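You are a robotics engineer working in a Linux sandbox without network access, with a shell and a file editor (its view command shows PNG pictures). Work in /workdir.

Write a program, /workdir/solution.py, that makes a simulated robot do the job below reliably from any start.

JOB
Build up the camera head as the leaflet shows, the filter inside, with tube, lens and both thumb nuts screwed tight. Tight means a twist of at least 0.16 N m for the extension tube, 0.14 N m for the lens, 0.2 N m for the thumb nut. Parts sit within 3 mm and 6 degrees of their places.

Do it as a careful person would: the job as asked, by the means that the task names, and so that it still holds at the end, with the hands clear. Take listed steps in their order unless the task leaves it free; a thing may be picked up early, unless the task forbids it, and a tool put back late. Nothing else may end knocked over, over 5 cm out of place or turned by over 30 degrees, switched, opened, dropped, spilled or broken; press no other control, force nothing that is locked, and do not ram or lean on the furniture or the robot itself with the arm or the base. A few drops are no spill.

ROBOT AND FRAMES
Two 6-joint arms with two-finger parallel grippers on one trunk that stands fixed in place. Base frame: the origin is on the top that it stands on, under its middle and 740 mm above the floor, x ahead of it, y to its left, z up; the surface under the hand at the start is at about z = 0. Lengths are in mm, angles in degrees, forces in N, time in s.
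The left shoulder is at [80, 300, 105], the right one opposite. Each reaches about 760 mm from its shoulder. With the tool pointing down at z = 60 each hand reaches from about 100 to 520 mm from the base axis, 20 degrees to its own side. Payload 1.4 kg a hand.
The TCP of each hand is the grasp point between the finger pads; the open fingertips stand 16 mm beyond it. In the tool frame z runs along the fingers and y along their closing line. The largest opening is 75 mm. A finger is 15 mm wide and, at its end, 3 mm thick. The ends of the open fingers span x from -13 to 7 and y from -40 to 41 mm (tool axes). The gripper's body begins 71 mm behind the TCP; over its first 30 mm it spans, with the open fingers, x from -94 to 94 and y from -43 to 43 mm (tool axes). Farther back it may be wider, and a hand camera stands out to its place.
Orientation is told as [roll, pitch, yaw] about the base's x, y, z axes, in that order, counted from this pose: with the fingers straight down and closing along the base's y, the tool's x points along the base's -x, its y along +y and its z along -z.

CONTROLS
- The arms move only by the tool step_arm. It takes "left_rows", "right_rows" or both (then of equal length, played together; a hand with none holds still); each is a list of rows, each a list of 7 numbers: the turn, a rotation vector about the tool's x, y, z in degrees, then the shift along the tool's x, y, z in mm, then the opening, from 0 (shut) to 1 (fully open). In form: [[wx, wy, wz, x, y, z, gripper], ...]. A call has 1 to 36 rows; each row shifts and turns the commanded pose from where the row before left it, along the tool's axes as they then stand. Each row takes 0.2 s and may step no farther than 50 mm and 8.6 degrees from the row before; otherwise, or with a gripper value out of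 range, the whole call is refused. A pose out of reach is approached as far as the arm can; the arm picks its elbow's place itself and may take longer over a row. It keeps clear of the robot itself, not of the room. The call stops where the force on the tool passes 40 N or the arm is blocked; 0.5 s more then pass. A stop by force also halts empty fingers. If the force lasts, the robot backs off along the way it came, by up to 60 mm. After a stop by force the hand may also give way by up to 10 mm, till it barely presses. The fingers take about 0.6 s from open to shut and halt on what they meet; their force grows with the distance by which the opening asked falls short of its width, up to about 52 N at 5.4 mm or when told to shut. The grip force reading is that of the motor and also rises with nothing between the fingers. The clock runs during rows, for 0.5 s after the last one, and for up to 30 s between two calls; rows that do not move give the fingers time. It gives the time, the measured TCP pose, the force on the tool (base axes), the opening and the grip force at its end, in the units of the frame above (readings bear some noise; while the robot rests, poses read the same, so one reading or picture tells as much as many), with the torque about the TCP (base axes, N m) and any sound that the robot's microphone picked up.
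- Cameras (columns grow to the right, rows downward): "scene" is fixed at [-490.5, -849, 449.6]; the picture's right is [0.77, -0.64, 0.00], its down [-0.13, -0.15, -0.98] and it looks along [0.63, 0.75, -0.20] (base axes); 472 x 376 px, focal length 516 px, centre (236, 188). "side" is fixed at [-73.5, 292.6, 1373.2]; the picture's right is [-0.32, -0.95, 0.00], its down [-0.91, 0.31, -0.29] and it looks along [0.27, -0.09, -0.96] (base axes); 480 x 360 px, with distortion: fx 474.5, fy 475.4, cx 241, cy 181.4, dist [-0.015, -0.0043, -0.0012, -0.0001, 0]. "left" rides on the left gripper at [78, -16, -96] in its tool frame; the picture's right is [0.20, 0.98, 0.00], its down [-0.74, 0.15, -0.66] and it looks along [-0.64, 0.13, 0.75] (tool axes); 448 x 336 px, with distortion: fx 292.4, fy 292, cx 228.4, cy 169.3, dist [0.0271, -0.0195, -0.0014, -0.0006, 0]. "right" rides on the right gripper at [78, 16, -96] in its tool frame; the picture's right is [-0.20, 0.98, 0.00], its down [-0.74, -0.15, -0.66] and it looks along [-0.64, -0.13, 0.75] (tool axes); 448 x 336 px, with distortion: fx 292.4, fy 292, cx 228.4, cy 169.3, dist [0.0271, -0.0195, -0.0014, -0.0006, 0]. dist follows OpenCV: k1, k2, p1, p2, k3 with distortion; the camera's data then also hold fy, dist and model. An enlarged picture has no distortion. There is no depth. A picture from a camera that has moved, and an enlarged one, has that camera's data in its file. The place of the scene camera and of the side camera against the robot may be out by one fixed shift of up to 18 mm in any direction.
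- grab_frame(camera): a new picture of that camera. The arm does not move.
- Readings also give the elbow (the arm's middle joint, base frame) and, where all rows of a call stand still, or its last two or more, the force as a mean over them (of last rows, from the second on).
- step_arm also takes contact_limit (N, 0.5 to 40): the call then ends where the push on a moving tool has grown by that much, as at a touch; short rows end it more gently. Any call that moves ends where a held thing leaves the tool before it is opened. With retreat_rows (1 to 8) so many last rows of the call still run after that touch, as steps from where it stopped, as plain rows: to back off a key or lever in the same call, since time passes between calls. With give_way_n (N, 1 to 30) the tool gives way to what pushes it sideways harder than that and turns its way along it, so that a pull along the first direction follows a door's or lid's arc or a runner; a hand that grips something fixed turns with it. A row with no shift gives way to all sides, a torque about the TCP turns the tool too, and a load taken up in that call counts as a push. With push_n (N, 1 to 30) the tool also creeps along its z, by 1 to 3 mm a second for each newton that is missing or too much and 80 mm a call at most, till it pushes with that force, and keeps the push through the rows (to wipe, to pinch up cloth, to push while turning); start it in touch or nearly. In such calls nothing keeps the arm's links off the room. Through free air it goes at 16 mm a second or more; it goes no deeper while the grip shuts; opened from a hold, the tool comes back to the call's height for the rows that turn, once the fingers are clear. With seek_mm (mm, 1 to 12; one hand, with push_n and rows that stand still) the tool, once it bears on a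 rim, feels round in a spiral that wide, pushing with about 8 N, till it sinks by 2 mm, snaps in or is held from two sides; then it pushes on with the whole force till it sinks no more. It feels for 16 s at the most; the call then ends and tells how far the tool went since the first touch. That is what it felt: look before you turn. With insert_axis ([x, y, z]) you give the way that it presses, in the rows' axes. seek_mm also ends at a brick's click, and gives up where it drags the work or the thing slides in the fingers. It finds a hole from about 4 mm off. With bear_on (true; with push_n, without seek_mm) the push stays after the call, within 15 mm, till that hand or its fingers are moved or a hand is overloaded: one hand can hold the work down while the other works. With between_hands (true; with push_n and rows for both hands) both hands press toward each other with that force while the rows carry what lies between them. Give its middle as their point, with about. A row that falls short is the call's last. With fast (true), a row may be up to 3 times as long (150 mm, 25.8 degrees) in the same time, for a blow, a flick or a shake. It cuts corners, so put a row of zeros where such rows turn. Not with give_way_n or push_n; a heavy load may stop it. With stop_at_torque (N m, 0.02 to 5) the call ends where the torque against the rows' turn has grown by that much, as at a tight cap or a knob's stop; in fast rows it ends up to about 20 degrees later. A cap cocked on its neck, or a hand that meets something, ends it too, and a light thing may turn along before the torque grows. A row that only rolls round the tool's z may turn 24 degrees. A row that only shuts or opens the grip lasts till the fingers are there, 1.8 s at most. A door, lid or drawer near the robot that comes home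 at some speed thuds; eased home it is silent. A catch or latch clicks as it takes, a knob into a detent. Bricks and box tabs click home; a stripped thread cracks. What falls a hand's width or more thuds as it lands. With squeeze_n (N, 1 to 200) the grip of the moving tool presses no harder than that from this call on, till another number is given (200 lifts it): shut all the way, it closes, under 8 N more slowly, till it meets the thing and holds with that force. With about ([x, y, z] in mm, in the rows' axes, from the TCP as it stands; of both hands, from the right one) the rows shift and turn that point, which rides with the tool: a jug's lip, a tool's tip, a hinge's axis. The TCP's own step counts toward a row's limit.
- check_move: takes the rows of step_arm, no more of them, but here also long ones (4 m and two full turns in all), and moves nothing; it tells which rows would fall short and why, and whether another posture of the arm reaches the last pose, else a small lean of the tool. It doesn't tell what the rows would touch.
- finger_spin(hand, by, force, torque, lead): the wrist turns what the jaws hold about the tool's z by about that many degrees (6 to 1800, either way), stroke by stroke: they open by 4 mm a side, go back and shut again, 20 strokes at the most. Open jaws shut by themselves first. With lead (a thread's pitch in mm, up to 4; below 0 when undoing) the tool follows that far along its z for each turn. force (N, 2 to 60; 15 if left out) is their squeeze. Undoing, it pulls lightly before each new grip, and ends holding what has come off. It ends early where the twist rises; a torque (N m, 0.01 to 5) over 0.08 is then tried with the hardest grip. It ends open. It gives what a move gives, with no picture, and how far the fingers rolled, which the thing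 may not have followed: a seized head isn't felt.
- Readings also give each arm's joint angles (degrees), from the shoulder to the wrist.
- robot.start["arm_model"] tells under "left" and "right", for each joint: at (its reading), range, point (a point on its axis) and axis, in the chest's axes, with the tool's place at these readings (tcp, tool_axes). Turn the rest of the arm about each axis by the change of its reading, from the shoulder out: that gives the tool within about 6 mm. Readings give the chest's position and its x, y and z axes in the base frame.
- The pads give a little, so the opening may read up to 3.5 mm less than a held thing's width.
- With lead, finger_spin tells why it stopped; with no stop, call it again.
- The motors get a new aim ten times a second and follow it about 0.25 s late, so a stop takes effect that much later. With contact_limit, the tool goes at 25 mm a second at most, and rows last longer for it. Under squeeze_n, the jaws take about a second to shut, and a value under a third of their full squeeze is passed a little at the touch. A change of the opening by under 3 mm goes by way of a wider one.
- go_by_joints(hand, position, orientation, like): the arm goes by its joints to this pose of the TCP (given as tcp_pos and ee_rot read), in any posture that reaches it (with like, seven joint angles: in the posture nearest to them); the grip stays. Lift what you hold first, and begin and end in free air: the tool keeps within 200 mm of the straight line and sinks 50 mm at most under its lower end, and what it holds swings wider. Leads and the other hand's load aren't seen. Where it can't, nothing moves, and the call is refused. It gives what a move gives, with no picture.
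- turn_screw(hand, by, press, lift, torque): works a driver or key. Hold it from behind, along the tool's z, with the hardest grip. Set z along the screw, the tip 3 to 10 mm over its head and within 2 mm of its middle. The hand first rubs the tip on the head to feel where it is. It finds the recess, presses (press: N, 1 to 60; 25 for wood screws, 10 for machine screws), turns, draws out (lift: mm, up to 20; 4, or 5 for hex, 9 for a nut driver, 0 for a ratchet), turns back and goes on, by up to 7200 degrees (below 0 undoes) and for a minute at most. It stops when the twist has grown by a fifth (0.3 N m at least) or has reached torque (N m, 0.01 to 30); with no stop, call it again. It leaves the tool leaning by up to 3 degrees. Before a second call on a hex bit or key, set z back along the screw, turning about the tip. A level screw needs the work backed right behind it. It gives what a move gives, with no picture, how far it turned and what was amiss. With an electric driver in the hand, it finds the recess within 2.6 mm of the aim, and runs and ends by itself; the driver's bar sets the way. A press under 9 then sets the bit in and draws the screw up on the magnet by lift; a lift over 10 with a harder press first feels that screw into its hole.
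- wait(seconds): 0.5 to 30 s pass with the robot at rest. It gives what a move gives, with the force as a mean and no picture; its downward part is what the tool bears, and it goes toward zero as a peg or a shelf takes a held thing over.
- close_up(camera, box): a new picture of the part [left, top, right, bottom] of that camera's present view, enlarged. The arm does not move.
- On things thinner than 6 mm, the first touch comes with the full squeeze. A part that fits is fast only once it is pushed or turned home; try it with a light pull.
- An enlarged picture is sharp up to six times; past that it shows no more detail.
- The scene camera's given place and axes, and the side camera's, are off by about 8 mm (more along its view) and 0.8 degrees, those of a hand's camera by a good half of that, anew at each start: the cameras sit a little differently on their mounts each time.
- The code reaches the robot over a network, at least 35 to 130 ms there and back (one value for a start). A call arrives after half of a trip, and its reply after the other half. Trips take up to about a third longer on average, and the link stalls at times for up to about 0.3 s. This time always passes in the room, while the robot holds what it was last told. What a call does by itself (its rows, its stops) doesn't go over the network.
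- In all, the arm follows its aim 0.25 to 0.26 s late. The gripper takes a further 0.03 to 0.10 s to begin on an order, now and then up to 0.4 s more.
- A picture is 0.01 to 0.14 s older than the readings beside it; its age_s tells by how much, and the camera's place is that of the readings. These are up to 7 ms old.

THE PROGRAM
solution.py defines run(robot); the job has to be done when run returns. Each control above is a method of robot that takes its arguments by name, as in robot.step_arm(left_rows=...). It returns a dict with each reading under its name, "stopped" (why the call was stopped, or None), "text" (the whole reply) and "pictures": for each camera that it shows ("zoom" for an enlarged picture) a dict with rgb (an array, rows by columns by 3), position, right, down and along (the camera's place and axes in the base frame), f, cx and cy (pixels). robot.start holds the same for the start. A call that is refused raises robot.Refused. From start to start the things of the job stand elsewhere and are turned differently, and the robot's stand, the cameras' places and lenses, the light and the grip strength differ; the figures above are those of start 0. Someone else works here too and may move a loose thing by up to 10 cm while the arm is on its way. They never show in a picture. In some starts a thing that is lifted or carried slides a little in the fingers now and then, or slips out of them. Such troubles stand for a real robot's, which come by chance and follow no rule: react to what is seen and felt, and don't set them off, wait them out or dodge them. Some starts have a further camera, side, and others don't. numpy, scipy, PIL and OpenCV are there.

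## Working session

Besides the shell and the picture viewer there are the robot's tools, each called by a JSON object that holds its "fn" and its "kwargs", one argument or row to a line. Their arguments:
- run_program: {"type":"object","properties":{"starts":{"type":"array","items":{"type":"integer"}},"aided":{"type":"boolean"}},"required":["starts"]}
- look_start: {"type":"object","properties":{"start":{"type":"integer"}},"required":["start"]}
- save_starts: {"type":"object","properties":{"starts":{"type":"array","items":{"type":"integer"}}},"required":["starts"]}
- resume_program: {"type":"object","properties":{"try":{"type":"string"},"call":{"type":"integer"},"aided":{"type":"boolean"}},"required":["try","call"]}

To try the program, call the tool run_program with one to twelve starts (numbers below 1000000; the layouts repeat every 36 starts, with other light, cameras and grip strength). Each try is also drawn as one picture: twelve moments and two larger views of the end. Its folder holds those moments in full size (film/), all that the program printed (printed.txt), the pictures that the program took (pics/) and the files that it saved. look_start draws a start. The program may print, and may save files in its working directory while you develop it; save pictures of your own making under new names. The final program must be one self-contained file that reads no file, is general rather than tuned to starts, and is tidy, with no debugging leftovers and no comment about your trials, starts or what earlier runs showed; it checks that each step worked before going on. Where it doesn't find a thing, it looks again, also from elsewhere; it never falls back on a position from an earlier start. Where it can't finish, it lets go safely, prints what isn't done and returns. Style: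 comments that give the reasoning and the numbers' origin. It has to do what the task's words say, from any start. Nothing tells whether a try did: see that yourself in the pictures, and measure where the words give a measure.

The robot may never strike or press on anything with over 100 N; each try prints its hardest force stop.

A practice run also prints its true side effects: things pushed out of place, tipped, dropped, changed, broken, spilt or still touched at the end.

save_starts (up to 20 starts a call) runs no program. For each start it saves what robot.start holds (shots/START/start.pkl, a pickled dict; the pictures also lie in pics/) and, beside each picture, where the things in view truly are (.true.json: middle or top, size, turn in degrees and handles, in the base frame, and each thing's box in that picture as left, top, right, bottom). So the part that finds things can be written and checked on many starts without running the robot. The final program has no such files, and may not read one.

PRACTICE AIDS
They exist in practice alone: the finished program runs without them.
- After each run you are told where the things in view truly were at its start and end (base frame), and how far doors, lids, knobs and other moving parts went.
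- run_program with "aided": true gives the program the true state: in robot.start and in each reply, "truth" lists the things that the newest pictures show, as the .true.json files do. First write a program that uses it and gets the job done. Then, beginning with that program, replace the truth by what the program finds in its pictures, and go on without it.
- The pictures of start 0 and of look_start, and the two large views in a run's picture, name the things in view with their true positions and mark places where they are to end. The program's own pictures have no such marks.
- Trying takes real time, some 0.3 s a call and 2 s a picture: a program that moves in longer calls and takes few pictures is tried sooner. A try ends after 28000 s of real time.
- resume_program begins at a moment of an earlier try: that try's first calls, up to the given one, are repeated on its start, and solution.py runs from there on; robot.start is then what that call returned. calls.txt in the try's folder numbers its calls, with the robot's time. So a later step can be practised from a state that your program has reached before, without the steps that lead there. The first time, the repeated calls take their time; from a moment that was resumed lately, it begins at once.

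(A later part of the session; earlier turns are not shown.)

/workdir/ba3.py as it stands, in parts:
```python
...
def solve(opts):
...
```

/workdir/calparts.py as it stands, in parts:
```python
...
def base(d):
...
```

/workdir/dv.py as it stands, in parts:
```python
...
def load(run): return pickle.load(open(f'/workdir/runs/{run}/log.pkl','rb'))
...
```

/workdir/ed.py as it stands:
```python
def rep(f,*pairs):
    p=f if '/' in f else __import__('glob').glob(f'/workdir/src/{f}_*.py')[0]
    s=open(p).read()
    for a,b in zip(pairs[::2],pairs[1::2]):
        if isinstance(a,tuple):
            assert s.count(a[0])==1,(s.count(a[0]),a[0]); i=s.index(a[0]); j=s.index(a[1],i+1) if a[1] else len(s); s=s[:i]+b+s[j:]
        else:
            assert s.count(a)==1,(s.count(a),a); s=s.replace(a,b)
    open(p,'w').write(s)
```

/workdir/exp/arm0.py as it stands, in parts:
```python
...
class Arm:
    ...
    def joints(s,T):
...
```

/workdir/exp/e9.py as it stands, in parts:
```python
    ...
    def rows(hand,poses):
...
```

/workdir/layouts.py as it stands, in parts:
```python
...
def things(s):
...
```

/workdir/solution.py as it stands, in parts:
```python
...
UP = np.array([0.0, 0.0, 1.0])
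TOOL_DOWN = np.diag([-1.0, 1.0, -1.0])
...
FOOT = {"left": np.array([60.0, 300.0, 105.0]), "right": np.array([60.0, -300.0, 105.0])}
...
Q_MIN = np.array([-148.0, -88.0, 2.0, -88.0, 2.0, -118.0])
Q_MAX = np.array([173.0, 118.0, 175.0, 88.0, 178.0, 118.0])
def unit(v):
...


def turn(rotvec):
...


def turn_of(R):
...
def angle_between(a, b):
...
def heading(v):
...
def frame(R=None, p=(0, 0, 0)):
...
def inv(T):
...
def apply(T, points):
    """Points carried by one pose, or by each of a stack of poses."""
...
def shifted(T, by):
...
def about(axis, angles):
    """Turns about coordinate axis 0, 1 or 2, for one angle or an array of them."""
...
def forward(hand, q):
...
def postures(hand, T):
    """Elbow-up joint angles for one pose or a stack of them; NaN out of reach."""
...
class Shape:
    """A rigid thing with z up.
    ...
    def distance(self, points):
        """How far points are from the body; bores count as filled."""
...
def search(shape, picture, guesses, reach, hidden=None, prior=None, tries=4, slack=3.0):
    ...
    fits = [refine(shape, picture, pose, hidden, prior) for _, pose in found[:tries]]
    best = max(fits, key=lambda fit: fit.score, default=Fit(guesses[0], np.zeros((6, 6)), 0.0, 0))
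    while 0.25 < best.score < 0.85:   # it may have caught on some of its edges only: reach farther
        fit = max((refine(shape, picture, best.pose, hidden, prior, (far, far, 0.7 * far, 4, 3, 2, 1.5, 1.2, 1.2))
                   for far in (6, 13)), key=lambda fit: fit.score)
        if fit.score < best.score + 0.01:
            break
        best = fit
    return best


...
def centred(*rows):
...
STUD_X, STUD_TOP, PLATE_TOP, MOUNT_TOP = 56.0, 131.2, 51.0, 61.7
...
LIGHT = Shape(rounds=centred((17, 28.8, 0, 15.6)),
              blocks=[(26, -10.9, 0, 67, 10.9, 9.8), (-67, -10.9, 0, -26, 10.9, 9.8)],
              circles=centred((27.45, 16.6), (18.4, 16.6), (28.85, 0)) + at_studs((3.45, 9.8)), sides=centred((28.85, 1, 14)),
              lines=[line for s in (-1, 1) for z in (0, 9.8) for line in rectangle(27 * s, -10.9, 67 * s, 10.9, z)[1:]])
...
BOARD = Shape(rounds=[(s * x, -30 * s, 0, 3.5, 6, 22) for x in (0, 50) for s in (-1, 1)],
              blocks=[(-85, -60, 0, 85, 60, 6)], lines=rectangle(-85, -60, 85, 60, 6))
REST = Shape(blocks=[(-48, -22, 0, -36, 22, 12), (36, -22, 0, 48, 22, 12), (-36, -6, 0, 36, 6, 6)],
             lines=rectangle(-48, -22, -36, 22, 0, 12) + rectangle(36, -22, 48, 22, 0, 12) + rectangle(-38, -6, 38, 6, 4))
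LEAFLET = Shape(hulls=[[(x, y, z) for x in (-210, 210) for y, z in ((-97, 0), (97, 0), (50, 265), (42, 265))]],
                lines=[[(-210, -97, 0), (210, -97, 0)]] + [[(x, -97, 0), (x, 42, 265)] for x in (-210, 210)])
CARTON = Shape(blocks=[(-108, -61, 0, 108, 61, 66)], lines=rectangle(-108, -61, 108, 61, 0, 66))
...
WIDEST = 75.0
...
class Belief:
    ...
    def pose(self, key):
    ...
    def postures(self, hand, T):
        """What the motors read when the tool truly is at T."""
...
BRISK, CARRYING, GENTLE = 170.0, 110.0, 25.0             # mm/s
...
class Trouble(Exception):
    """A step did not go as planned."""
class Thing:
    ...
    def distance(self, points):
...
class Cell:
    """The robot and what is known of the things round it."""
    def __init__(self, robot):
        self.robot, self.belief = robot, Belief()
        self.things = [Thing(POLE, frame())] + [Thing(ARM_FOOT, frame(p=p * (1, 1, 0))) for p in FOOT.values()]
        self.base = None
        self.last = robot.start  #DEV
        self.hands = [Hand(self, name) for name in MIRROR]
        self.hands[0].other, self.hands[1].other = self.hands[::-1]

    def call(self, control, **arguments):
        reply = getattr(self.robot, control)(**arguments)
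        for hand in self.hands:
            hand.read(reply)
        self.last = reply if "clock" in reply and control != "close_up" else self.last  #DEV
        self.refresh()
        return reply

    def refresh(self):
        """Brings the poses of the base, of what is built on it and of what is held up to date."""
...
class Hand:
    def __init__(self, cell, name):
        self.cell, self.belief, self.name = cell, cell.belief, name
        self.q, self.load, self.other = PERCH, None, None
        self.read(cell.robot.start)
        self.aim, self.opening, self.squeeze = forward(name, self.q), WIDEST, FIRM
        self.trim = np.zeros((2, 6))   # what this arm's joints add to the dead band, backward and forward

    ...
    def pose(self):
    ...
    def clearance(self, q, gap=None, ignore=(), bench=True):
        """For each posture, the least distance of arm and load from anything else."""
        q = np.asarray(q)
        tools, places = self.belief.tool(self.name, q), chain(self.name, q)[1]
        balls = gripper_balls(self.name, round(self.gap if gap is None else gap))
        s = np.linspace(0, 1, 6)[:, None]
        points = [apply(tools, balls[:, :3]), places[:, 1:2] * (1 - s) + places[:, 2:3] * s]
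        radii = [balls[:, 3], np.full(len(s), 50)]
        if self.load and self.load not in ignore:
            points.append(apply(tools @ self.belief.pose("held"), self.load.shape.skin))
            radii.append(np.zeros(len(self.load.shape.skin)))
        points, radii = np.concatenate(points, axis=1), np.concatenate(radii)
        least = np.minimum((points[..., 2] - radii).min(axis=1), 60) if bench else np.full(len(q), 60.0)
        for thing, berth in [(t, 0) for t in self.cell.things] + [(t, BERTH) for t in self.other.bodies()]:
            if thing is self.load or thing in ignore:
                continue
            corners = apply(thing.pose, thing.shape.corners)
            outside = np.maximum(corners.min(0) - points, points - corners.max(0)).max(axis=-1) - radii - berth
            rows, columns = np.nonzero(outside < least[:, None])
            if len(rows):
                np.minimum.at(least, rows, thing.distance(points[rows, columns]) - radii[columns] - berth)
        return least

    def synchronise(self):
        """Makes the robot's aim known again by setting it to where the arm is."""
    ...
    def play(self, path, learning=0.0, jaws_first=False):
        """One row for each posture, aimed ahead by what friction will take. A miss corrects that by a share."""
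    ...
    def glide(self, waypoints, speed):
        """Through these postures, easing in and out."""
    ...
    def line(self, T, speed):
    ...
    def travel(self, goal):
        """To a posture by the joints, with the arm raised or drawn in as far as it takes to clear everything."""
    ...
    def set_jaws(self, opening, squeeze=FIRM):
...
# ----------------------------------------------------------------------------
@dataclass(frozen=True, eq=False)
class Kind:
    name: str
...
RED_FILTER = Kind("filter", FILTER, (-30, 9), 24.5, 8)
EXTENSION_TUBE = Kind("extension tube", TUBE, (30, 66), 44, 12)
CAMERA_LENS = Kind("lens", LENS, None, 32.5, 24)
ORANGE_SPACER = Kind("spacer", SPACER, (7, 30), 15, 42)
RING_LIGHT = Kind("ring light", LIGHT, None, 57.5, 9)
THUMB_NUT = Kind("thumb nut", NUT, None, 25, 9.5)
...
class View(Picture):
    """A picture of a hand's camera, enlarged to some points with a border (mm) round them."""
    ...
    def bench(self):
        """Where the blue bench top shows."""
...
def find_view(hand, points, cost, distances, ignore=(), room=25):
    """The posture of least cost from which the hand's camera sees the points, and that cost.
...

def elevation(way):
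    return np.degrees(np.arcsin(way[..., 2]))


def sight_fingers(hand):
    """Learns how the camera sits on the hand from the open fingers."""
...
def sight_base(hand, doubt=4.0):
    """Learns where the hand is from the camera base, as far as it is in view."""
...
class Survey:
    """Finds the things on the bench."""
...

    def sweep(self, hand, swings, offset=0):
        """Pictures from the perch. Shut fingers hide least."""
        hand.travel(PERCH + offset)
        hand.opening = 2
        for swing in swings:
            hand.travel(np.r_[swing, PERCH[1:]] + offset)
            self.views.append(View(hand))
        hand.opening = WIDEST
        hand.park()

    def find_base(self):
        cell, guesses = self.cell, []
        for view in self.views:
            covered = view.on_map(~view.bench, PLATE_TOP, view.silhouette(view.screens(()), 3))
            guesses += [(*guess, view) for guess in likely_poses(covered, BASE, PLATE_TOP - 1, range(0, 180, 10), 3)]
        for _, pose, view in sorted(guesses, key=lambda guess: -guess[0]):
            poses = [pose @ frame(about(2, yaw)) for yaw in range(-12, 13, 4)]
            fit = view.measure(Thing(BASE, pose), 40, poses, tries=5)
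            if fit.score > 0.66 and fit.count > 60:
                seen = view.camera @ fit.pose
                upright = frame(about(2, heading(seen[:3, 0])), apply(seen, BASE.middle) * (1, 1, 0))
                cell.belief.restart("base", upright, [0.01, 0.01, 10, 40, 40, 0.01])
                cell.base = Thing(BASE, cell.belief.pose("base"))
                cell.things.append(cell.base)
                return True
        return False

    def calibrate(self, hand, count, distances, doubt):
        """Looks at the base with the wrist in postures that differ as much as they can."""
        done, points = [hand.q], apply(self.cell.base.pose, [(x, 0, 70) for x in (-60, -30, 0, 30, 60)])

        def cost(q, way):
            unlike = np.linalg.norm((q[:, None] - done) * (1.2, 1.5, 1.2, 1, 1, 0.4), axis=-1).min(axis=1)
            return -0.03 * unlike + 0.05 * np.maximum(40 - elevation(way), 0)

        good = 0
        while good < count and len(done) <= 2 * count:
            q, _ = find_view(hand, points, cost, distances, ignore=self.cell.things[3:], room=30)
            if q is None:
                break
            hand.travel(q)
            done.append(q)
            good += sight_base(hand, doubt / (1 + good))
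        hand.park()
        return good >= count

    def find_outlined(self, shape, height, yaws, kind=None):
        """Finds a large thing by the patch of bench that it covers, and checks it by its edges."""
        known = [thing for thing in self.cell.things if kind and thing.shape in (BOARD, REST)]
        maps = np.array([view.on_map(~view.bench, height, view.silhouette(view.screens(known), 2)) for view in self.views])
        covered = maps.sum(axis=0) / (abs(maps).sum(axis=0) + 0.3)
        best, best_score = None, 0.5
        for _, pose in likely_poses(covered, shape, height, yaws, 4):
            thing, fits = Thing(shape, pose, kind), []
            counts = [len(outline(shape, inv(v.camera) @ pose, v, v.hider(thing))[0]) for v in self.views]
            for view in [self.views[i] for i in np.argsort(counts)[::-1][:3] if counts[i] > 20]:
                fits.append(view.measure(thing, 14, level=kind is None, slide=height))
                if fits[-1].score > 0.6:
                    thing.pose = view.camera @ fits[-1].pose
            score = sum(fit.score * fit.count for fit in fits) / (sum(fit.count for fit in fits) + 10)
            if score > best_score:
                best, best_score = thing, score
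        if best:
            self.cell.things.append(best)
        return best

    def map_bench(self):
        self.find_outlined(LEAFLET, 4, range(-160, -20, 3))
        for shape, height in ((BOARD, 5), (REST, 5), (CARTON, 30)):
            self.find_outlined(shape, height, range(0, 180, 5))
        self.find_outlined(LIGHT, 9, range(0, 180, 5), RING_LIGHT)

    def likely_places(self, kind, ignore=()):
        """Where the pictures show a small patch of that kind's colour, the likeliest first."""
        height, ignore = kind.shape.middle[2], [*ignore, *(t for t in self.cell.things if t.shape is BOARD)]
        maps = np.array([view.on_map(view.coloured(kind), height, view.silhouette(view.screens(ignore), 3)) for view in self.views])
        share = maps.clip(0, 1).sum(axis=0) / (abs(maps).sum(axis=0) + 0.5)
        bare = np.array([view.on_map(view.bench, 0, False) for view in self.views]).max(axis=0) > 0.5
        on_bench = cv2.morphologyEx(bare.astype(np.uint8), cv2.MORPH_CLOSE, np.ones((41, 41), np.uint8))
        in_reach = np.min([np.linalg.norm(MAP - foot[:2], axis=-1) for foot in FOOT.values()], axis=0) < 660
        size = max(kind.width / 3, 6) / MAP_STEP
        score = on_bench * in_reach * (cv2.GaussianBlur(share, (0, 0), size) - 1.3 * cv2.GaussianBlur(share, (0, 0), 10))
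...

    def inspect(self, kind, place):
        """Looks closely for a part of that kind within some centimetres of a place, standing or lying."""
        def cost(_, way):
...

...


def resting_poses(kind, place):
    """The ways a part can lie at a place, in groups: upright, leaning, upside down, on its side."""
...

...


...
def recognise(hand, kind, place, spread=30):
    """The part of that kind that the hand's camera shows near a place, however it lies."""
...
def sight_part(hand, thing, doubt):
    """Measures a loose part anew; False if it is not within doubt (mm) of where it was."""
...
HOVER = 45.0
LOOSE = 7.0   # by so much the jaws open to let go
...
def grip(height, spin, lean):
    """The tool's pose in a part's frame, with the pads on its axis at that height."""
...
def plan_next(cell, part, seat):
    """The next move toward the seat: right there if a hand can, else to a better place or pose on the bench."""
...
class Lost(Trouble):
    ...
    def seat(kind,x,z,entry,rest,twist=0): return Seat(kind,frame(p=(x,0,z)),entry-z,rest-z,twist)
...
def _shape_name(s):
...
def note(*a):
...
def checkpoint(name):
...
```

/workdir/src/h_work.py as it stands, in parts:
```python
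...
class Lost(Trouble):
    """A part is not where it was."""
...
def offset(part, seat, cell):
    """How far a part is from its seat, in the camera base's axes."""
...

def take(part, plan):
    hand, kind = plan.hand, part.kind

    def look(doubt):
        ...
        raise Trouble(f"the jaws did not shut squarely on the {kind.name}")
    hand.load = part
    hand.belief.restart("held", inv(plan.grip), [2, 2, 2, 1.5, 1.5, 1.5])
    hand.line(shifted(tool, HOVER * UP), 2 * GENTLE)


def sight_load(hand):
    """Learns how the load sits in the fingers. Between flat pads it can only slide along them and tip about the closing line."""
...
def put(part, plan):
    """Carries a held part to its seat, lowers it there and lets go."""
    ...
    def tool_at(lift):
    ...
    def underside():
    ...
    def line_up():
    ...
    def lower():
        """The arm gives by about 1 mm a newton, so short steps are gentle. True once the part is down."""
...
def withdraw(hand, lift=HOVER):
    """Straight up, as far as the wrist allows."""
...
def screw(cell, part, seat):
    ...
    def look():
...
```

View /workdir/v/a.png

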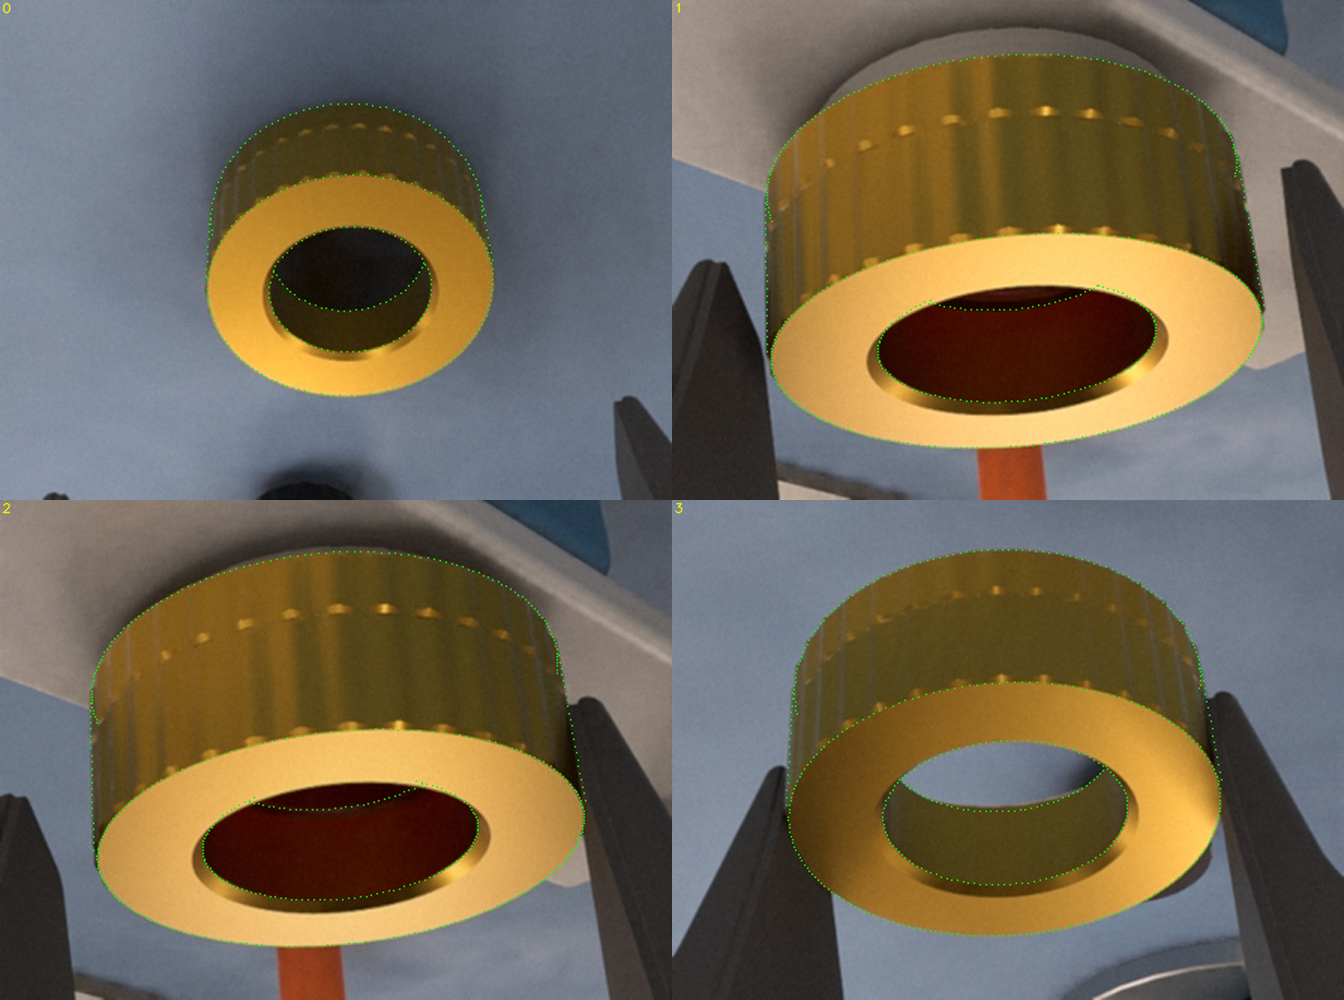

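```bash
cd /workdir && python3 - <<'E'
from ed import rep
rep('c',('''FILTER = Shape(''','''TUBE = Shape'''),'''FILTER = Shape(rounds=centred((10.2, 12.2, 4.5, 9), (0, 12.2, 0.4, 4.5)),
               circles=centred((12.25, 8.95), (10.15, 9.05), (12.27, 0.55)), sides=centred((12.25, 1, 8.4)))
''','''(12.7, 16), (22.25, 0), (18.2, 0))''','''(12.7, 16), (12.75, 5.8), (22.28, 0), (18.2, 0))''')
rep('e',('''    def synchronise''','''    def send'''),'''    def synchronise(self, aim=None):
        """Rows are steps, so the robot's aim can drift from the one reckoned here. This sets it outright."""
        self.aim = forward(self.name, np.clip(self.q, Q_MIN + 0.5, Q_MAX - 0.5)) if aim is None else aim
        angles = Rotation.from_matrix(self.aim[:3, :3] @ TOOL_DOWN).as_euler("xyz", degrees=True)
        self.cell.call("go_by_joints", hand=self.name, position=self.aim[:3, 3].tolist(), orientation=angles.tolist(),
                       like=np.insert(self.q, 2, 0).tolist())

''','''                step, self.aim = inv(self.aim) @ aim, aim
                rows.append(np.r_[turn_of(step), step[:3, 3], self.opening / WIDEST].round(5).tolist())
''','''                step = inv(self.aim) @ aim
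                rows.append([*turn_of(step).round(1), *step[:3, 3].round(1), self.opening / WIDEST])
                self.aim = self.aim @ frame(turn(rows[-1][:3]), rows[-1][3:6])
''','''            self.travel(PERCH)
''','''            self.travel(PERCH)
            self.synchronise(self.aim)
''',('''    def inch(''','''    def settle'''),'''    def levers(self, point):
        """How far a point of the tool goes for a degree of each of the fine joints."""
        return (apply(self.belief.tool(self.name, self.q + 0.1 * FINE), point) - apply(self.pose, point)) / 0.1

    def inch(self, point, shift, least=0.25, learning=0.5):
        """Shifts a point of the tool by a few mm."""
        levers = self.levers(point)
        angles = np.linalg.solve(levers @ levers.T + 0.2 * np.eye(3), levers @ shift)
        step = (angles * (abs(angles) * np.linalg.norm(levers, axis=1) > least)) @ FINE
        self.play(self.q + np.linspace(0, step, int(np.linalg.norm(shift) / 2) + 2)[1:], learning)

    def feel_round(self, point, radius, depth):
        """Bears down on a point of the tool while the wrist leads it out in a spiral and back."""
        levers, s = self.levers(point), np.linspace(0, 1, 32)[1:]
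        spiral = radius * np.minimum(s / 0.7, (1 - s) / 0.15).clip(0, 1)[:, None] * about(2, 1080 * s)[:, :2, 0]
        self.play(self.q + np.c_[-depth * np.minimum(0.5 + s, 1) / levers[0, 2], spiral @ np.linalg.pinv(levers[1:, :2])] @ FINE)

''','''PERCH = np''','''# Every move of a joint ends a little at random, so small ones are left to as few as can do them:
# the shoulder for the height, and the two that tip the wrist, whose levers are short.
FINE = np.eye(6)[[1, 3, 4]]
PERCH = np''')
rep('h',('''    def lower():''','''def withdraw'''),'''    def lower():
        """The arm gives by about 1 mm a newton, so short steps are gentle."""
        stalls = 0
        while stalls < (2 if height() > seat.rest + 0.8 else 1) and height() > seat.rest - 1.5:
            before = height()
            if seat.rest + 7 < before < seat.entry - 3:
                hand.line(tool_at(max(before - min(seat.entry - before + 4, 20), seat.rest + 2)), GENTLE)
            else:
                hand.inch(underside(), -(4 + 1.5 * stalls) * UP, learning=0)
            stalls = 0 if height() < before - 0.5 else stalls + 1
            note('LOWER', offset(part, seat, cell), cell.last[hand.name + '_force'])  #DEV

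    def is_down():
        return height() < seat.rest + np.clip(0.45 * (seat.entry - seat.rest), 1.0, 3.0) or not seat.entry

    hand.travel(hand.postures(tool_at(seat.entry + 20)))
    if seat.entry:
        sight_base(hand)
    sight_load(hand)
    for radius in (3.5, 4.5, 5.5):
        hand.line(tool_at(seat.entry + 4), GENTLE)
        if seat.entry:
            line_up()
        checkpoint('offered ' + part.kind.name)  #DEV
        lower()
        if not is_down():
            hand.feel_round(underside(), radius, 6)
            note('FELT', offset(part, seat, cell))  #DEV
            lower()
        sight_load(hand)
        note('DOWN', offset(part, seat, cell), 'toward camera', (part.pose[:3, 3] - (cell.base.pose @ seat.pose)[:3, 3])[:2] @ unit(hand.pose[:2, 0]))  #DEV
        if is_down():
            break
    else:
        raise Trouble(f"the {part.kind.name} does not go in")
    let_go(hand)


def let_go(hand):
    hand.play([hand.q])   # takes the push off
    part, hand.load = hand.load, None
    hand.set_jaws(part.kind.width + LOOSE)


''','''1.3e3 * seat.twist / kind.width''','''3.5e3 * seat.twist / kind.width''',
'''            height = look()
            note(''','''            height = look()
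            if count % 8 == 7:
                hand.synchronise(hand.aim)
            note(''')
E
cat > src/i_job.py <<'E'
from h_work import *  #DEV


# ----------------------------------------------------------------------------
# The job.
# ----------------------------------------------------------------------------
def seat_at(kind, x, z, entry, rest, twist=0.0):
    return Seat(kind, frame(p=(x, 0, z)), entry - z, rest - z, twist)


# The leaflet's steps in their order, with the heights of each part's underside over the bench.
STEPS = [seat_at(RED_FILTER, 0, 54.4, MOUNT_TOP, 58.2),
         seat_at(EXTENSION_TUBE, 0, 56.0, MOUNT_TOP, 58.3, 0.16),
         seat_at(CAMERA_LENS, 0, 68.3, 73.0, 70.7, 0.14),
         *(seat_at(ORANGE_SPACER, x, PLATE_TOP, STUD_TOP, PLATE_TOP) for x in (-STUD_X, STUD_X)),
         seat_at(RING_LIGHT, 0, 107.0, STUD_TOP, 107.0),
         *(seat_at(THUMB_NUT, x, 116.8, STUD_TOP, 120.0, 0.2) for x in (-STUD_X, STUD_X))]
# Changes to the perch, for looking at the bench from elsewhere.
OTHER_PERCHES = np.array([(0, 0, 0, 0, 0, 0), (12, 22, -18, 2, 0, -40), (-12, 8, -12, -8, 0, -150)])


class Job:
    def __init__(self, robot):
        self.cell = Cell(robot)
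        self.survey = Survey(self.cell)
        self.taken_at = None   # the tool's pose where its load was picked up

    def get_ready(self):
        cell, survey = self.cell, self.survey
        for hand in cell.hands:
            hand.glide([hand.q + (0, -3, -16, 6, 0, 0)], CARRYING)   # straight up: a stud may stand between the fingers
            hand.synchronise()
            hand.glide([np.r_[hand.q[0], -20, 80, 84, 90, 0], PERCH], BRISK)
            sight_fingers(hand)
        for perch in OTHER_PERCHES:
            survey.sweep(perch)
            if survey.find_base():
                break
        else:
            raise Trouble("the camera base is nowhere to be seen")
        for hand in cell.hands:
            survey.calibrate(hand)
        survey.map_bench()
        checkpoint('mapped')  #DEV
        # All parts are found first, so that the hands can keep clear of them. The large and gaudy go before the black.
        for kind in (RING_LIGHT, EXTENSION_TUBE, ORANGE_SPACER, ORANGE_SPACER, RED_FILTER, CAMERA_LENS, THUMB_NUT, THUMB_NUT):
            self.find(kind)
        self.park()
        for t in cell.things[3:]: note('THING', _shape_name(t.shape), t.middle, heading(t.pose[:3, 0]), angle_between(t.pose[:3, 2], UP))  #DEV
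        checkpoint('found')  #DEV

    def park(self):
        for hand in sorted(self.cell.hands, key=lambda hand: -hand.pose[2, 3]):
            hand.park()

    def find(self, kind):
        """One more loose part of that kind: from the pictures there are, then from new ones."""
        part = self.survey.find(kind)
        for perch in OTHER_PERCHES:
            if part is None:
                self.park()
                self.survey.sweep(perch)
                part = self.survey.find(kind)
        return part

    def choose(self, seat):
        """The loose part that is nearest to a seat."""
        place = (self.cell.base.pose @ seat.pose)[:3, 3]
        loose = [thing for thing in self.cell.things if thing.kind is seat.kind and thing.on_base is None]
        part = min(loose, key=lambda thing: np.linalg.norm(thing.middle - place), default=None) or self.find(seat.kind)
        if part is None:
            raise Trouble(f"the {seat.kind.name} is nowhere to be seen")
        return part

    def bring(self, part, seat):
        for _ in range(4):
            if is_seated(part, seat, self.cell):
                return
            self.park()
            plan = plan_next(self.cell, part, seat)
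            note('PLAN', seat.kind.name, plan.hand.name, plan.seat is seat, 'lean', 180 - angle_between(plan.grip[:3, 2], UP), plan.hand.postures(part.pose @ plan.grip).round(), plan.hand.postures(plan.end).round())  #DEV
            take(part, plan)
            put(part, plan)
            if not sight_part(plan.hand, part, 8):
                raise Lost(f"the {part.kind.name} did not stay where it was put")
            note('PUT', offset(part, plan.seat, self.cell), angle_between(part.pose[:3, 2], UP))  #DEV
            withdraw(plan.hand, max(HOVER, plan.seat.entry - 15))
        raise Trouble(f"the {part.kind.name} does not get to its place")

    def recover(self):
        """Puts back what is held and takes both hands away."""
        for hand in self.cell.hands:
            if hand.load and hand.gap > hand.load.kind.width / 3:
                put_back(hand)
            hand.load = None
            if abs(hand.q - PERCH).max() > 3:
                hand.set_jaws(hand.gap + LOOSE if hand.opening < hand.gap - 1 else hand.gap)
                withdraw(hand)
        self.park()

    def build_in(self, seat):
        part = None
        for tries_left in range(6, -1, -1):
            try:
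                part = part or self.choose(seat)
                self.bring(part, seat)
                checkpoint(f'set {STEPS.index(seat)}')  #DEV
                if seat.twist:
                    screw(self.cell, part, seat)
                part.on_base = seat.pose
                self.cell.refresh()
                checkpoint(f'done {STEPS.index(seat)}')  #DEV
                return
            except Trouble as trouble:
                note('TROUBLE', trouble)  #DEV
                if not tries_left:
                    raise
                print(f"{trouble}; trying again")
                self.recover()
                if part and not any(sight_again(hand, part) for hand in self.cell.hands):
                    self.cell.things.remove(part)
                    part, self.survey.views = None, []


def run(robot):
    job, left = Job(robot), list(STEPS)
    try:
        job.get_ready()
        while left:
            job.build_in(left[0])
            left.pop(0)
        job.park()
    except Trouble as trouble:
        print(f"Stopped: {trouble}. Not built in: {', '.join(seat.kind.name for seat in left) or 'nothing'}.")
        job.recover()
E
python3 - <<'E'
from ed import rep
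rep('g','''@dataclass
class Seat''','''@dataclass(eq=False)
class Seat''')
rep('h','''def take(part, plan):''','''def is_seated(part, seat, cell):
    """Whether a part is down in its place or, if it has a thread, on the start of that."""
    x, y, z = offset(part, seat, cell)
    return np.hypot(x, y) < 3 and z < (0.7 * seat.rest + 0.3 * seat.entry + 1 if seat.twist else 2.5) \\
        and angle_between(part.pose[:3, 2], UP) < 5


def take(part, plan):''','''    hand.load = part
''','''    hand.load, hand.origin = part, (hand.pose, lowest(part))
''','''def let_go(hand):''','''def lowest(part):
    return apply(part.pose, part.shape.corners)[:, 2].min()


def put_back(hand):
    """Sets the load down where it was taken."""
    tool, floor = hand.origin
    withdraw(hand, 90)
    hand.travel(hand.postures(shifted(tool, HOVER * UP)))
    hand.line(shifted(tool, max(HOVER + floor - lowest(hand.load), 0) * UP), GENTLE)
    let_go(hand)


def let_go(hand):''')
rep('e','''self.q, self.load, self.other = PERCH, None, None''','''self.q, self.other = PERCH, None
        self.load = self.origin = None   # what it holds; the tool's pose and the floor's height where that was taken''')
rep('i','''        self.taken_at = None   # the tool's pose where its load was picked up
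''','','''not any(sight_again(hand, part) for hand in self.cell.hands)''','''not self.survey.confirm(part)''')
rep('f',('''    def sweep(self''','''    def find_base'''),'''    def sweep(self, offset):
        """New pictures of the whole bench, from a posture near the perch. Shut fingers hide least."""
        self.views = []
        for hand in self.cell.hands:
            hand.opening = 2
            for swing in (-35, 0, 35, 70):
                hand.travel(np.r_[swing, PERCH[1:]] + offset)
                self.views.append(View(hand))
            hand.opening = WIDEST
            hand.park()

''',('''    def calibrate(self''','''        def cost(q'''),'''    def calibrate(self, hand, count=7):
        """Looks at the base with the wrist in postures that differ as much as they can."""
        done, points = [hand.q], apply(self.cell.base.pose, [(x, 0, 70) for x in (-60, -30, 0, 30, 60)])

''','''cost, distances, ignore=self.cell.things[3:], room=30)''','''cost, (220, 300, 400, 500), [self.cell.base], room=30)''',
'''doubt / (1 + good)''','''45 / (1 + good)''',
'''        if best:
            self.cell.things.append(best)
        return best
''','''        return best
''',('''    def map_bench''','''    def likely_places'''),'''    def map_bench(self):
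        self.cell.unmapped.clear()
        for shape, height in ((LEAFLET, 4), (BOARD, 5), (REST, 5), (CARTON, 30)):
            thing = self.find_outlined(shape, height, range(-160, -20, 3) if shape is LEAFLET else range(0, 180, 5))
            if thing:
                self.cell.things.append(thing)

''',('''    def inspect(self''','''def resting_poses'''),'''    def approach(self, place, ignore=()):
        """Brings a hand's camera to where it sees a place closely, and gives that hand."""
        def cost(_, way):
            return abs(elevation(way) - 52) / 15

        points = place + np.array(list(product((-12, 12), (-12, 12), (-3, 8))))
        for hand in sorted(self.cell.hands, key=lambda hand: np.linalg.norm(place - FOOT[hand.name])):
            hand.other.park()
            q, _ = find_view(hand, points, cost, (220, 280, 350), ignore)
            if q is not None:
                hand.opening = WIDEST
                hand.travel(q)
                return hand
        return None

    def find(self, kind):
        """Looks closely at the places where the pictures suggest a part of that kind, till one is there."""
        if not self.views:
            return None
        if kind is RING_LIGHT:
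            rough = self.find_outlined(LIGHT, 9, range(0, 180, 5), RING_LIGHT)
            places = [rough.middle] if rough else []
        else:
            places = self.likely_places(kind)[:5]
        for place in places:
            hand = self.approach(place)
            part = hand and recognise(hand, kind, place)
            if part:
                self.cell.things.append(part)
                return part
        return None

    def confirm(self, part):
        """Whether a part is still about where it was last seen."""
        near = [thing for thing in self.cell.things if thing.distance(part.middle) < 12]
        hand = self.approach(part.middle, near)
        return hand is not None and sight_part(hand, part, 12)


''','''        self.base = None
'''.join(['','']) and '''def elevation(way):''','''def elevation(way):''')
rep('e','''        self.base = None
''','''        # Till the bench is mapped, the hands stay above anything that may stand on it.
        self.unmapped = [Thing(Shape(blocks=[(120, -900, 0, 900, 900, 110), (400, -900, 0, 900, 900, 250)]), frame())]
        self.base = None
''','''[(t, 0) for t in self.cell.things]''','''[(t, 0) for t in self.cell.things + self.cell.unmapped]''',
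'''        reply = getattr(self.robot, control)(**arguments)
''','''        try:
            reply = getattr(self.robot, control)(**arguments)
        except self.robot.Refused as refusal:
            raise Trouble(f"{control} was refused: {refusal}") from refusal
''')
E
echo > exp/none.py; python3 build.py exp/none.py; python3 -m pyflakes solution.py 2>/dev/null | head
```

```text
1735 lines
```

{"fn": "run_program", "kwargs": {
  "starts": [2,9,0]
}}

```text
start 2: the program ran to its end; ended at 1882 s after 952 calls; force stops 0; side effects: none; picture: runs/018_start2/film.png
truly, at the start (base frame, mm): red filter middle [347.0, -135.0, 5.0], turned 41.0 degrees; ring light middle [207.0, -416.0, 8.0], turned -51.0 degrees; spacer middle [413.0, 107.0, 34.0], turned 140.0 degrees; spacer middle [260.0, -8.0, 28.0], turned -13.0 degrees; extension tube middle [430.0, -145.0, 9.0], turned -80.0 degrees; lens middle [491.0, 257.0, 19.0], turned -115.0 degrees; thumb nut middle [207.0, 102.0, 8.0], turned -70.0 degrees; thumb nut middle [213.0, -374.0, 8.0], turned -150.0 degrees; light rest middle [410.0, -270.0, 6.0], turned -90.0 degrees; optics board middle [370.0, 170.0, 11.0], turned -90.0 degrees; box of nitrile gloves middle [690.0, 480.0, 33.0], turned -86.0 degrees; leaflet middle [667.0, 11.0, 133.0], turned -95.0 degrees
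truly, at the end (base frame, mm): red filter middle [370.0, -50.0, 59.0], turned 98.0 degrees; ring light middle [370.0, -50.0, 116.0], turned 90.0 degrees; spacer middle [370.0, 6.0, 80.0], turned 139.0 degrees; spacer middle [370.0, -106.0, 80.0], turned 56.0 degrees; extension tube middle [370.0, -50.0, 65.0], turned 2.0 degrees; lens middle [370.0, -50.0, 88.0], turned 146.0 degrees; thumb nut middle [370.0, -106.0, 131.0], turned -177.0 degrees; thumb nut middle [213.0, -373.0, 8.0], turned -153.0 degrees; optics board middle [370.0, 170.0, 11.0], turned -90.0 degrees; light rest middle [410.0, -270.0, 6.0], turned -90.0 degrees
the filter is not where it was; trying again
the left arm stopped: stopped in row 16 (left hand): the held thing left the tool; the commanded pose is now the measured one; trying again
the thumb nut does not go in; trying again
the thumb nut does not go in; trying again
the thumb nut does not go in; trying again
the thumb nut does not go in; trying again
the thumb nut does not go in; trying again
the thumb nut does not go in; trying again
Stopped: the right arm stopped: stopped in row 17 (right hand): the held thing left the tool; the commanded pose is now the measured one. Not built in: thumb nut, thumb nut.
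[952 1882s] end real 1936.42 cpu 84.76

start 9: the program ran to its end; ended at 895 s after 477 calls; force stops 2, the hardest at 41 N; side effects: ch light is still touched; ch nut0 is still touched; picture: runs/018_start9/film.png
truly, at the start (base frame, mm): red filter middle [158.0, 148.0, 5.0], turned -63.0 degrees; ring light middle [231.0, -230.0, 8.0], turned -19.0 degrees; spacer middle [509.0, 84.0, 28.0], turned 20.0 degrees; spacer middle [358.0, 344.0, 28.0], turned 38.0 degrees; extension tube middle [208.0, 11.0, 9.0], turned -82.0 degrees; lens middle [339.0, 39.0, 19.0], turned -9.0 degrees; thumb nut middle [479.0, -112.0, 8.0], turned -42.0 degrees; thumb nut middle [278.0, -14.0, 8.0], turned -157.0 degrees; light rest middle [410.0, -270.0, 6.0], turned -90.0 degrees; optics board middle [370.0, 170.0, 11.0], turned -90.0 degrees; leaflet middle [646.0, -61.0, 133.0], turned -94.0 degrees; box of nitrile gloves middle [690.0, 480.0, 33.0], turned -86.0 degrees
truly, at the end (base frame, mm): red filter middle [370.0, -50.0, 59.0], turned -99.0 degrees; ring light middle [370.0, -50.0, 118.0], turned 90.0 degrees; spacer middle [370.0, -106.0, 80.0], turned 54.0 degrees; spacer middle [370.0, 6.0, 80.0], turned 92.0 degrees; extension tube middle [370.0, -50.0, 65.0], turned 19.0 degrees; lens middle [370.0, -50.0, 88.0], turned 19.0 degrees; thumb nut middle [370.0, -106.0, 131.0], turned -56.0 degrees; thumb nut middle [278.0, -14.0, 8.0], turned -157.0 degrees; light rest middle [410.0, -270.0, 6.0], turned -90.0 degrees; leaflet middle [646.0, -61.0, 133.0], turned -94.0 degrees; optics board middle [370.0, 170.0, 11.0], turned -90.0 degrees
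the thumb nut does not go in; trying again
Stopped: the right arm stopped: stopped in row 27 (right hand): the force on the tool passed its limit at 40 N (the readings are from after the stop); the commanded pose is now the measured one. Not built in: thumb nut, thumb nut.
line 760, in line
    return self.glide(self.postures(np.array([blend(here, T, s) for s in np.linspace(0.1, 1, 10)])), speed)
           ~~~~~~~~~~^^^^^^^^^^^^^^^^^^^^^^^^^^^^^^^^^^^^^^^^^^^^^^^^^^^^^^^^^^^^^^^^^^^^^^^^^^^^^^^^^^^^^^
  File "solution.py", line 756, in glide
    return self.play(np.array([np.interp(times / times[-1] * gone[-1], gone, joint) for joint in path.T]).T, 0.15)
           ~~~~~~~~~^^^^^^^^^^^^^^^^^^^^^^^^^^^^^^^^^^^^^^^^^^^^^^^^^^^^^^^^^^^^^^^^^^^^^^^^^^^^^^^^^^^^^^^^^^^^^^
  File "solution.py", line 734, in play
    reply = self.send(aims + aims[-1:])
  File "solution.py", line 721, in send
    raise Trouble(f"the {self.name} arm stopped: {reply['stopped']}")
<run_path>.Trouble: the right arm stopped: stopped in row 27 (right hand): the force on the tool passed its limit at 41 N (the readings are from after the stop); the commanded pose is now the measured one

[477 895s] end real 1147.61 cpu 48.86

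start 0: the program ran to its end; ended at 1764 s after 977 calls; force stops 0; side effects: none; picture: runs/018_start0/film.png
truly, at the start (base frame, mm): red filter middle [424.0, 453.0, 5.0], turned 92.0 degrees; ring light middle [384.0, -29.0, 8.0], turned 4.0 degrees; spacer middle [386.0, 175.0, 28.0], turned -169.0 degrees; spacer middle [289.0, 167.0, 28.0], turned -17.0 degrees; extension tube middle [182.0, 167.0, 9.0], turned -65.0 degrees; lens middle [492.0, 167.0, 19.0], turned 1.0 degrees; thumb nut middle [233.0, 32.0, 8.0], turned 79.0 degrees; thumb nut middle [300.0, 58.0, 8.0], turned 128.0 degrees; optics board middle [370.0, 320.0, 11.0], turned -90.0 degrees; light rest middle [361.0, -108.0, 6.0], turned -120.0 degrees; leaflet middle [646.0, 62.0, 133.0], turned -97.0 degrees
truly, at the end (base frame, mm): red filter middle [370.0, 100.0, 59.0], turned -150.0 degrees; ring light middle [370.0, 100.0, 116.0], turned 90.0 degrees; spacer middle [370.0, 44.0, 80.0], turned -124.0 degrees; spacer middle [370.0, 156.0, 80.0], turned -36.0 degrees; extension tube middle [370.0, 100.0, 65.0], turned -12.0 degrees; lens middle [370.0, 100.0, 88.0], turned -49.0 degrees; thumb nut middle [233.0, 32.0, 8.0], turned 79.0 degrees; thumb nut middle [299.0, 64.0, 8.0], turned 140.0 degrees; optics board middle [370.0, 320.0, 11.0], turned -90.0 degrees; light rest middle [361.0, -108.0, 6.0], turned -120.0 degrees
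the extension tube is not where it was; trying again
the left arm stopped: stopped in row 8 (left hand): the held thing left the tool; the commanded pose is now the measured one; trying again
the left arm stopped: stopped in row 8 (left hand): the held thing left the tool; the commanded pose is now the measured one; trying again
the thumb nut does not go in; trying again
the thumb nut does not go in; trying again
the thumb nut does not go in; trying again
the thumb nut does not go in; trying again
the thumb nut does not go in; trying again
the thumb nut does not go in; trying again
Stopped: the thumb nut does not go in. Not built in: thumb nut, thumb nut.
[977 1764s] end real 1807.27 cpu 81.49
```

```bash
cd /workdir; ./nt 018_start2 "PLAN" 2000 125 | grep -E "PLAN|OFFER|FELT|DOWN|PUT|STROKES|HEIGHT|TROUBLE|SOUND|CHECKPOINT (done|set|tight)|twist 0\.[2-9]" | head -90
```

```text
96 PLAN filter right True lean 5.00 [19. 17. 112. 53. 85. 98.] [46. 26. 86. 70. 94. -102.]
98 TROUBLE the filter is not where it was
131 PLAN filter right True lean 0.00 [47. 16. 110. 55. 89. -40.] [44. 27. 83. 72. 89. -104.]
151 OFFER [-0.31 -0.46 2.63] askew [0.31 0.05 0.03]
155 DOWN [-0.53 -1.55 4.88] toward camera 1.60
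158 PUT [-0.19 -1.01 0.36] 0.37
159 CHECKPOINT set 0
159 CHECKPOINT done 0
162 PLAN extension tube right True lean 10.00 [21. 33. 84. 55. 93. 25.] [39. 30. 76. 68. 83. -39.]
179 OFFER [0.16 0.16 1.33] askew [0.04 -0.16 -0.]
183 DOWN [0.19 -0.24 1.49] toward camera -0.23
186 PUT [0.15 -0.11 1.9] 0.12
187 CHECKPOINT set 1
187 STROKES right 25 396.00 324.00
198 HEIGHT [0.56 -0.17 2.58]
204 HEIGHT [0.69 -0.11 1.92]
210 HEIGHT [0.67 -0.31 1.51]
217 HEIGHT [0.59 -0.15 1.44]
223 HEIGHT [0.55 -0.2 1.26]
229 HEIGHT [0.38 -0.27 0.91]
235 HEIGHT [0.48 -0.16 0.34]
239 STROKE 15 twist 0.30 gap 44.00 11.00 miss [1.82 0.84 1.03 1.37]
242 HEIGHT [0.4 -0.07 0.45]
242 CHECKPOINT tight extension tube
244 CHECKPOINT done 1
246 PLAN lens left True lean 20.00 [6. 27. 92. 40. 91. 6.] [47. 35. 62. 63. 78. -29.]
270 OFFER [0.43 0.12 1.11] askew [-0.1 0.26 0.14]
273 DOWN [0.46 0.09 2.45] toward camera 0.47
276 PUT [0.75 0.29 2.98] 0.43
277 CHECKPOINT set 2
277 STROKES left 20 296.00 148.00
288 HEIGHT [0.49 -0.37 2.22]
294 HEIGHT [0.42 -0.38 1.02]
300 HEIGHT [0.43 -0.23 0.76]
307 HEIGHT [0.58 -0.58 0.4]
310 TROUBLE the left arm stopped: stopped in row 16 (left hand): the held thing left the tool; the commanded pose is now the 
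316 CHECKPOINT set 2
316 STROKES right 10 388.00 228.00
327 HEIGHT [-0.45 -0.52 0.78]
333 HEIGHT [-0.33 -0.61 0.33]
335 STROKE 4 twist 0.22 gap 32.25 17.00 miss [1.86 -1.13 0.73 3.14]
339 HEIGHT [-0.5 -0.31 0.71]
346 HEIGHT [-0.31 -0.66 0.63]
352 HEIGHT [-0.31 -0.39 0.7]
354 STROKE 10 twist 0.21 gap 32.25 15.70 miss [1.17 -1.12 0.43 1.11]
358 HEIGHT [-0.56 -0.37 0.73]
364 HEIGHT [-0.28 -0.25 0.77]
368 STROKE 15 twist 0.20 gap 32.25 15.80 miss [1.06 -1.12 0.81 0.09]
371 HEIGHT [-0.44 -0.45 0.34]
377 HEIGHT [-0.31 -0.38 0.52]
383 HEIGHT [-0.47 -0.18 0.68]
389 HEIGHT [-0.43 -0.1 0.77]
396 HEIGHT [-0.16 -0.38 0.5]
400 STROKE 25 twist 0.27 gap 30.75 15.90 miss [0.69 7.01 -6.18 -1.93]
402 HEIGHT [1.01 1.42 0.66]
402 CHECKPOINT tight lens
404 CHECKPOINT done 2
406 PLAN spacer right True lean 25.00 [60. 17. 100. 59. 114. 82.] [30. 8. 102. 47. 85. -7.]
425 OFFER [0.15 -0.56 2.76] askew [0.21 -0.21 -0.11]
436 DOWN [0.48 -0.79 0.47] toward camera -0.91
439 PUT [0.82 -0.97 1.2] 0.68
440 CHECKPOINT set 3
440 CHECKPOINT done 3
442 PLAN spacer left True lean 25.00 [27. 15. 104. 35. 82. -15.] [43. 18. 88. 46. 86. -4.]
467 OFFER [0.42 -0.31 2.22] askew [-0.02 0.01 -0.26]
477 DOWN [0.77 -0.72 -0.37] toward camera 0.13
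480 PUT [0.54 -0.72 0.32] 2.03
481 CHECKPOINT set 4
481 CHECKPOINT done 4
483 PLAN ring light right True lean 25.00 [-30. -25. 149. 39. 106. 40.] [35. 17. 85. 59. 75. -30.]
505 OFFER [0.09 0.04 1.79] askew [-0.16 0.13 0.04]
512 DOWN [0.24 -0.6 0.68] toward camera -0.45
515 PUT [0.37 -0.25 1.15] 0.28
516 CHECKPOINT set 5
516 CHECKPOINT done 5
518 PLAN thumb nut right True lean 20.00 [71. 34. 82. 59. 108. 74.] [29. 14. 86. 65. 79. -27.]
535 OFFER [0.09 0.45 2.18] askew [0.64 -0.16 0.01]
541 FELT [0.6 0.01 6.87]
544 DOWN [0.62 -0.37 6.82] toward camera -0.72
547 OFFER [0.09 -0.41 2.47] askew [0.03 0.17 -0.11]
553 FELT [0.07 -0.21 6.85]
556 DOWN [0.43 -0.43 6.75] toward camera -0.59
560 OFFER [-0.23 0.1 3.34] askew [-0.22 0.54 -0.14]
568 FELT [0.08 -0.55 6.52]
571 DOWN [0.14 -0.86 6.51] toward camera -0.56
571 TROUBLE the thumb nut does not go in
584 PLAN thumb nut right True lean 20.00 [71. 34. 82. 59. 108. 74.] [29. 14. 86. 65. 79. -27.]
604 OFFER [-0.37 -0.01 2.61] askew [0.36 0.1 -0.06]
611 FELT [0.66 -0.32 7.17]
614 DOWN [0.56 -0.24 7.04] toward camera -0.61
```

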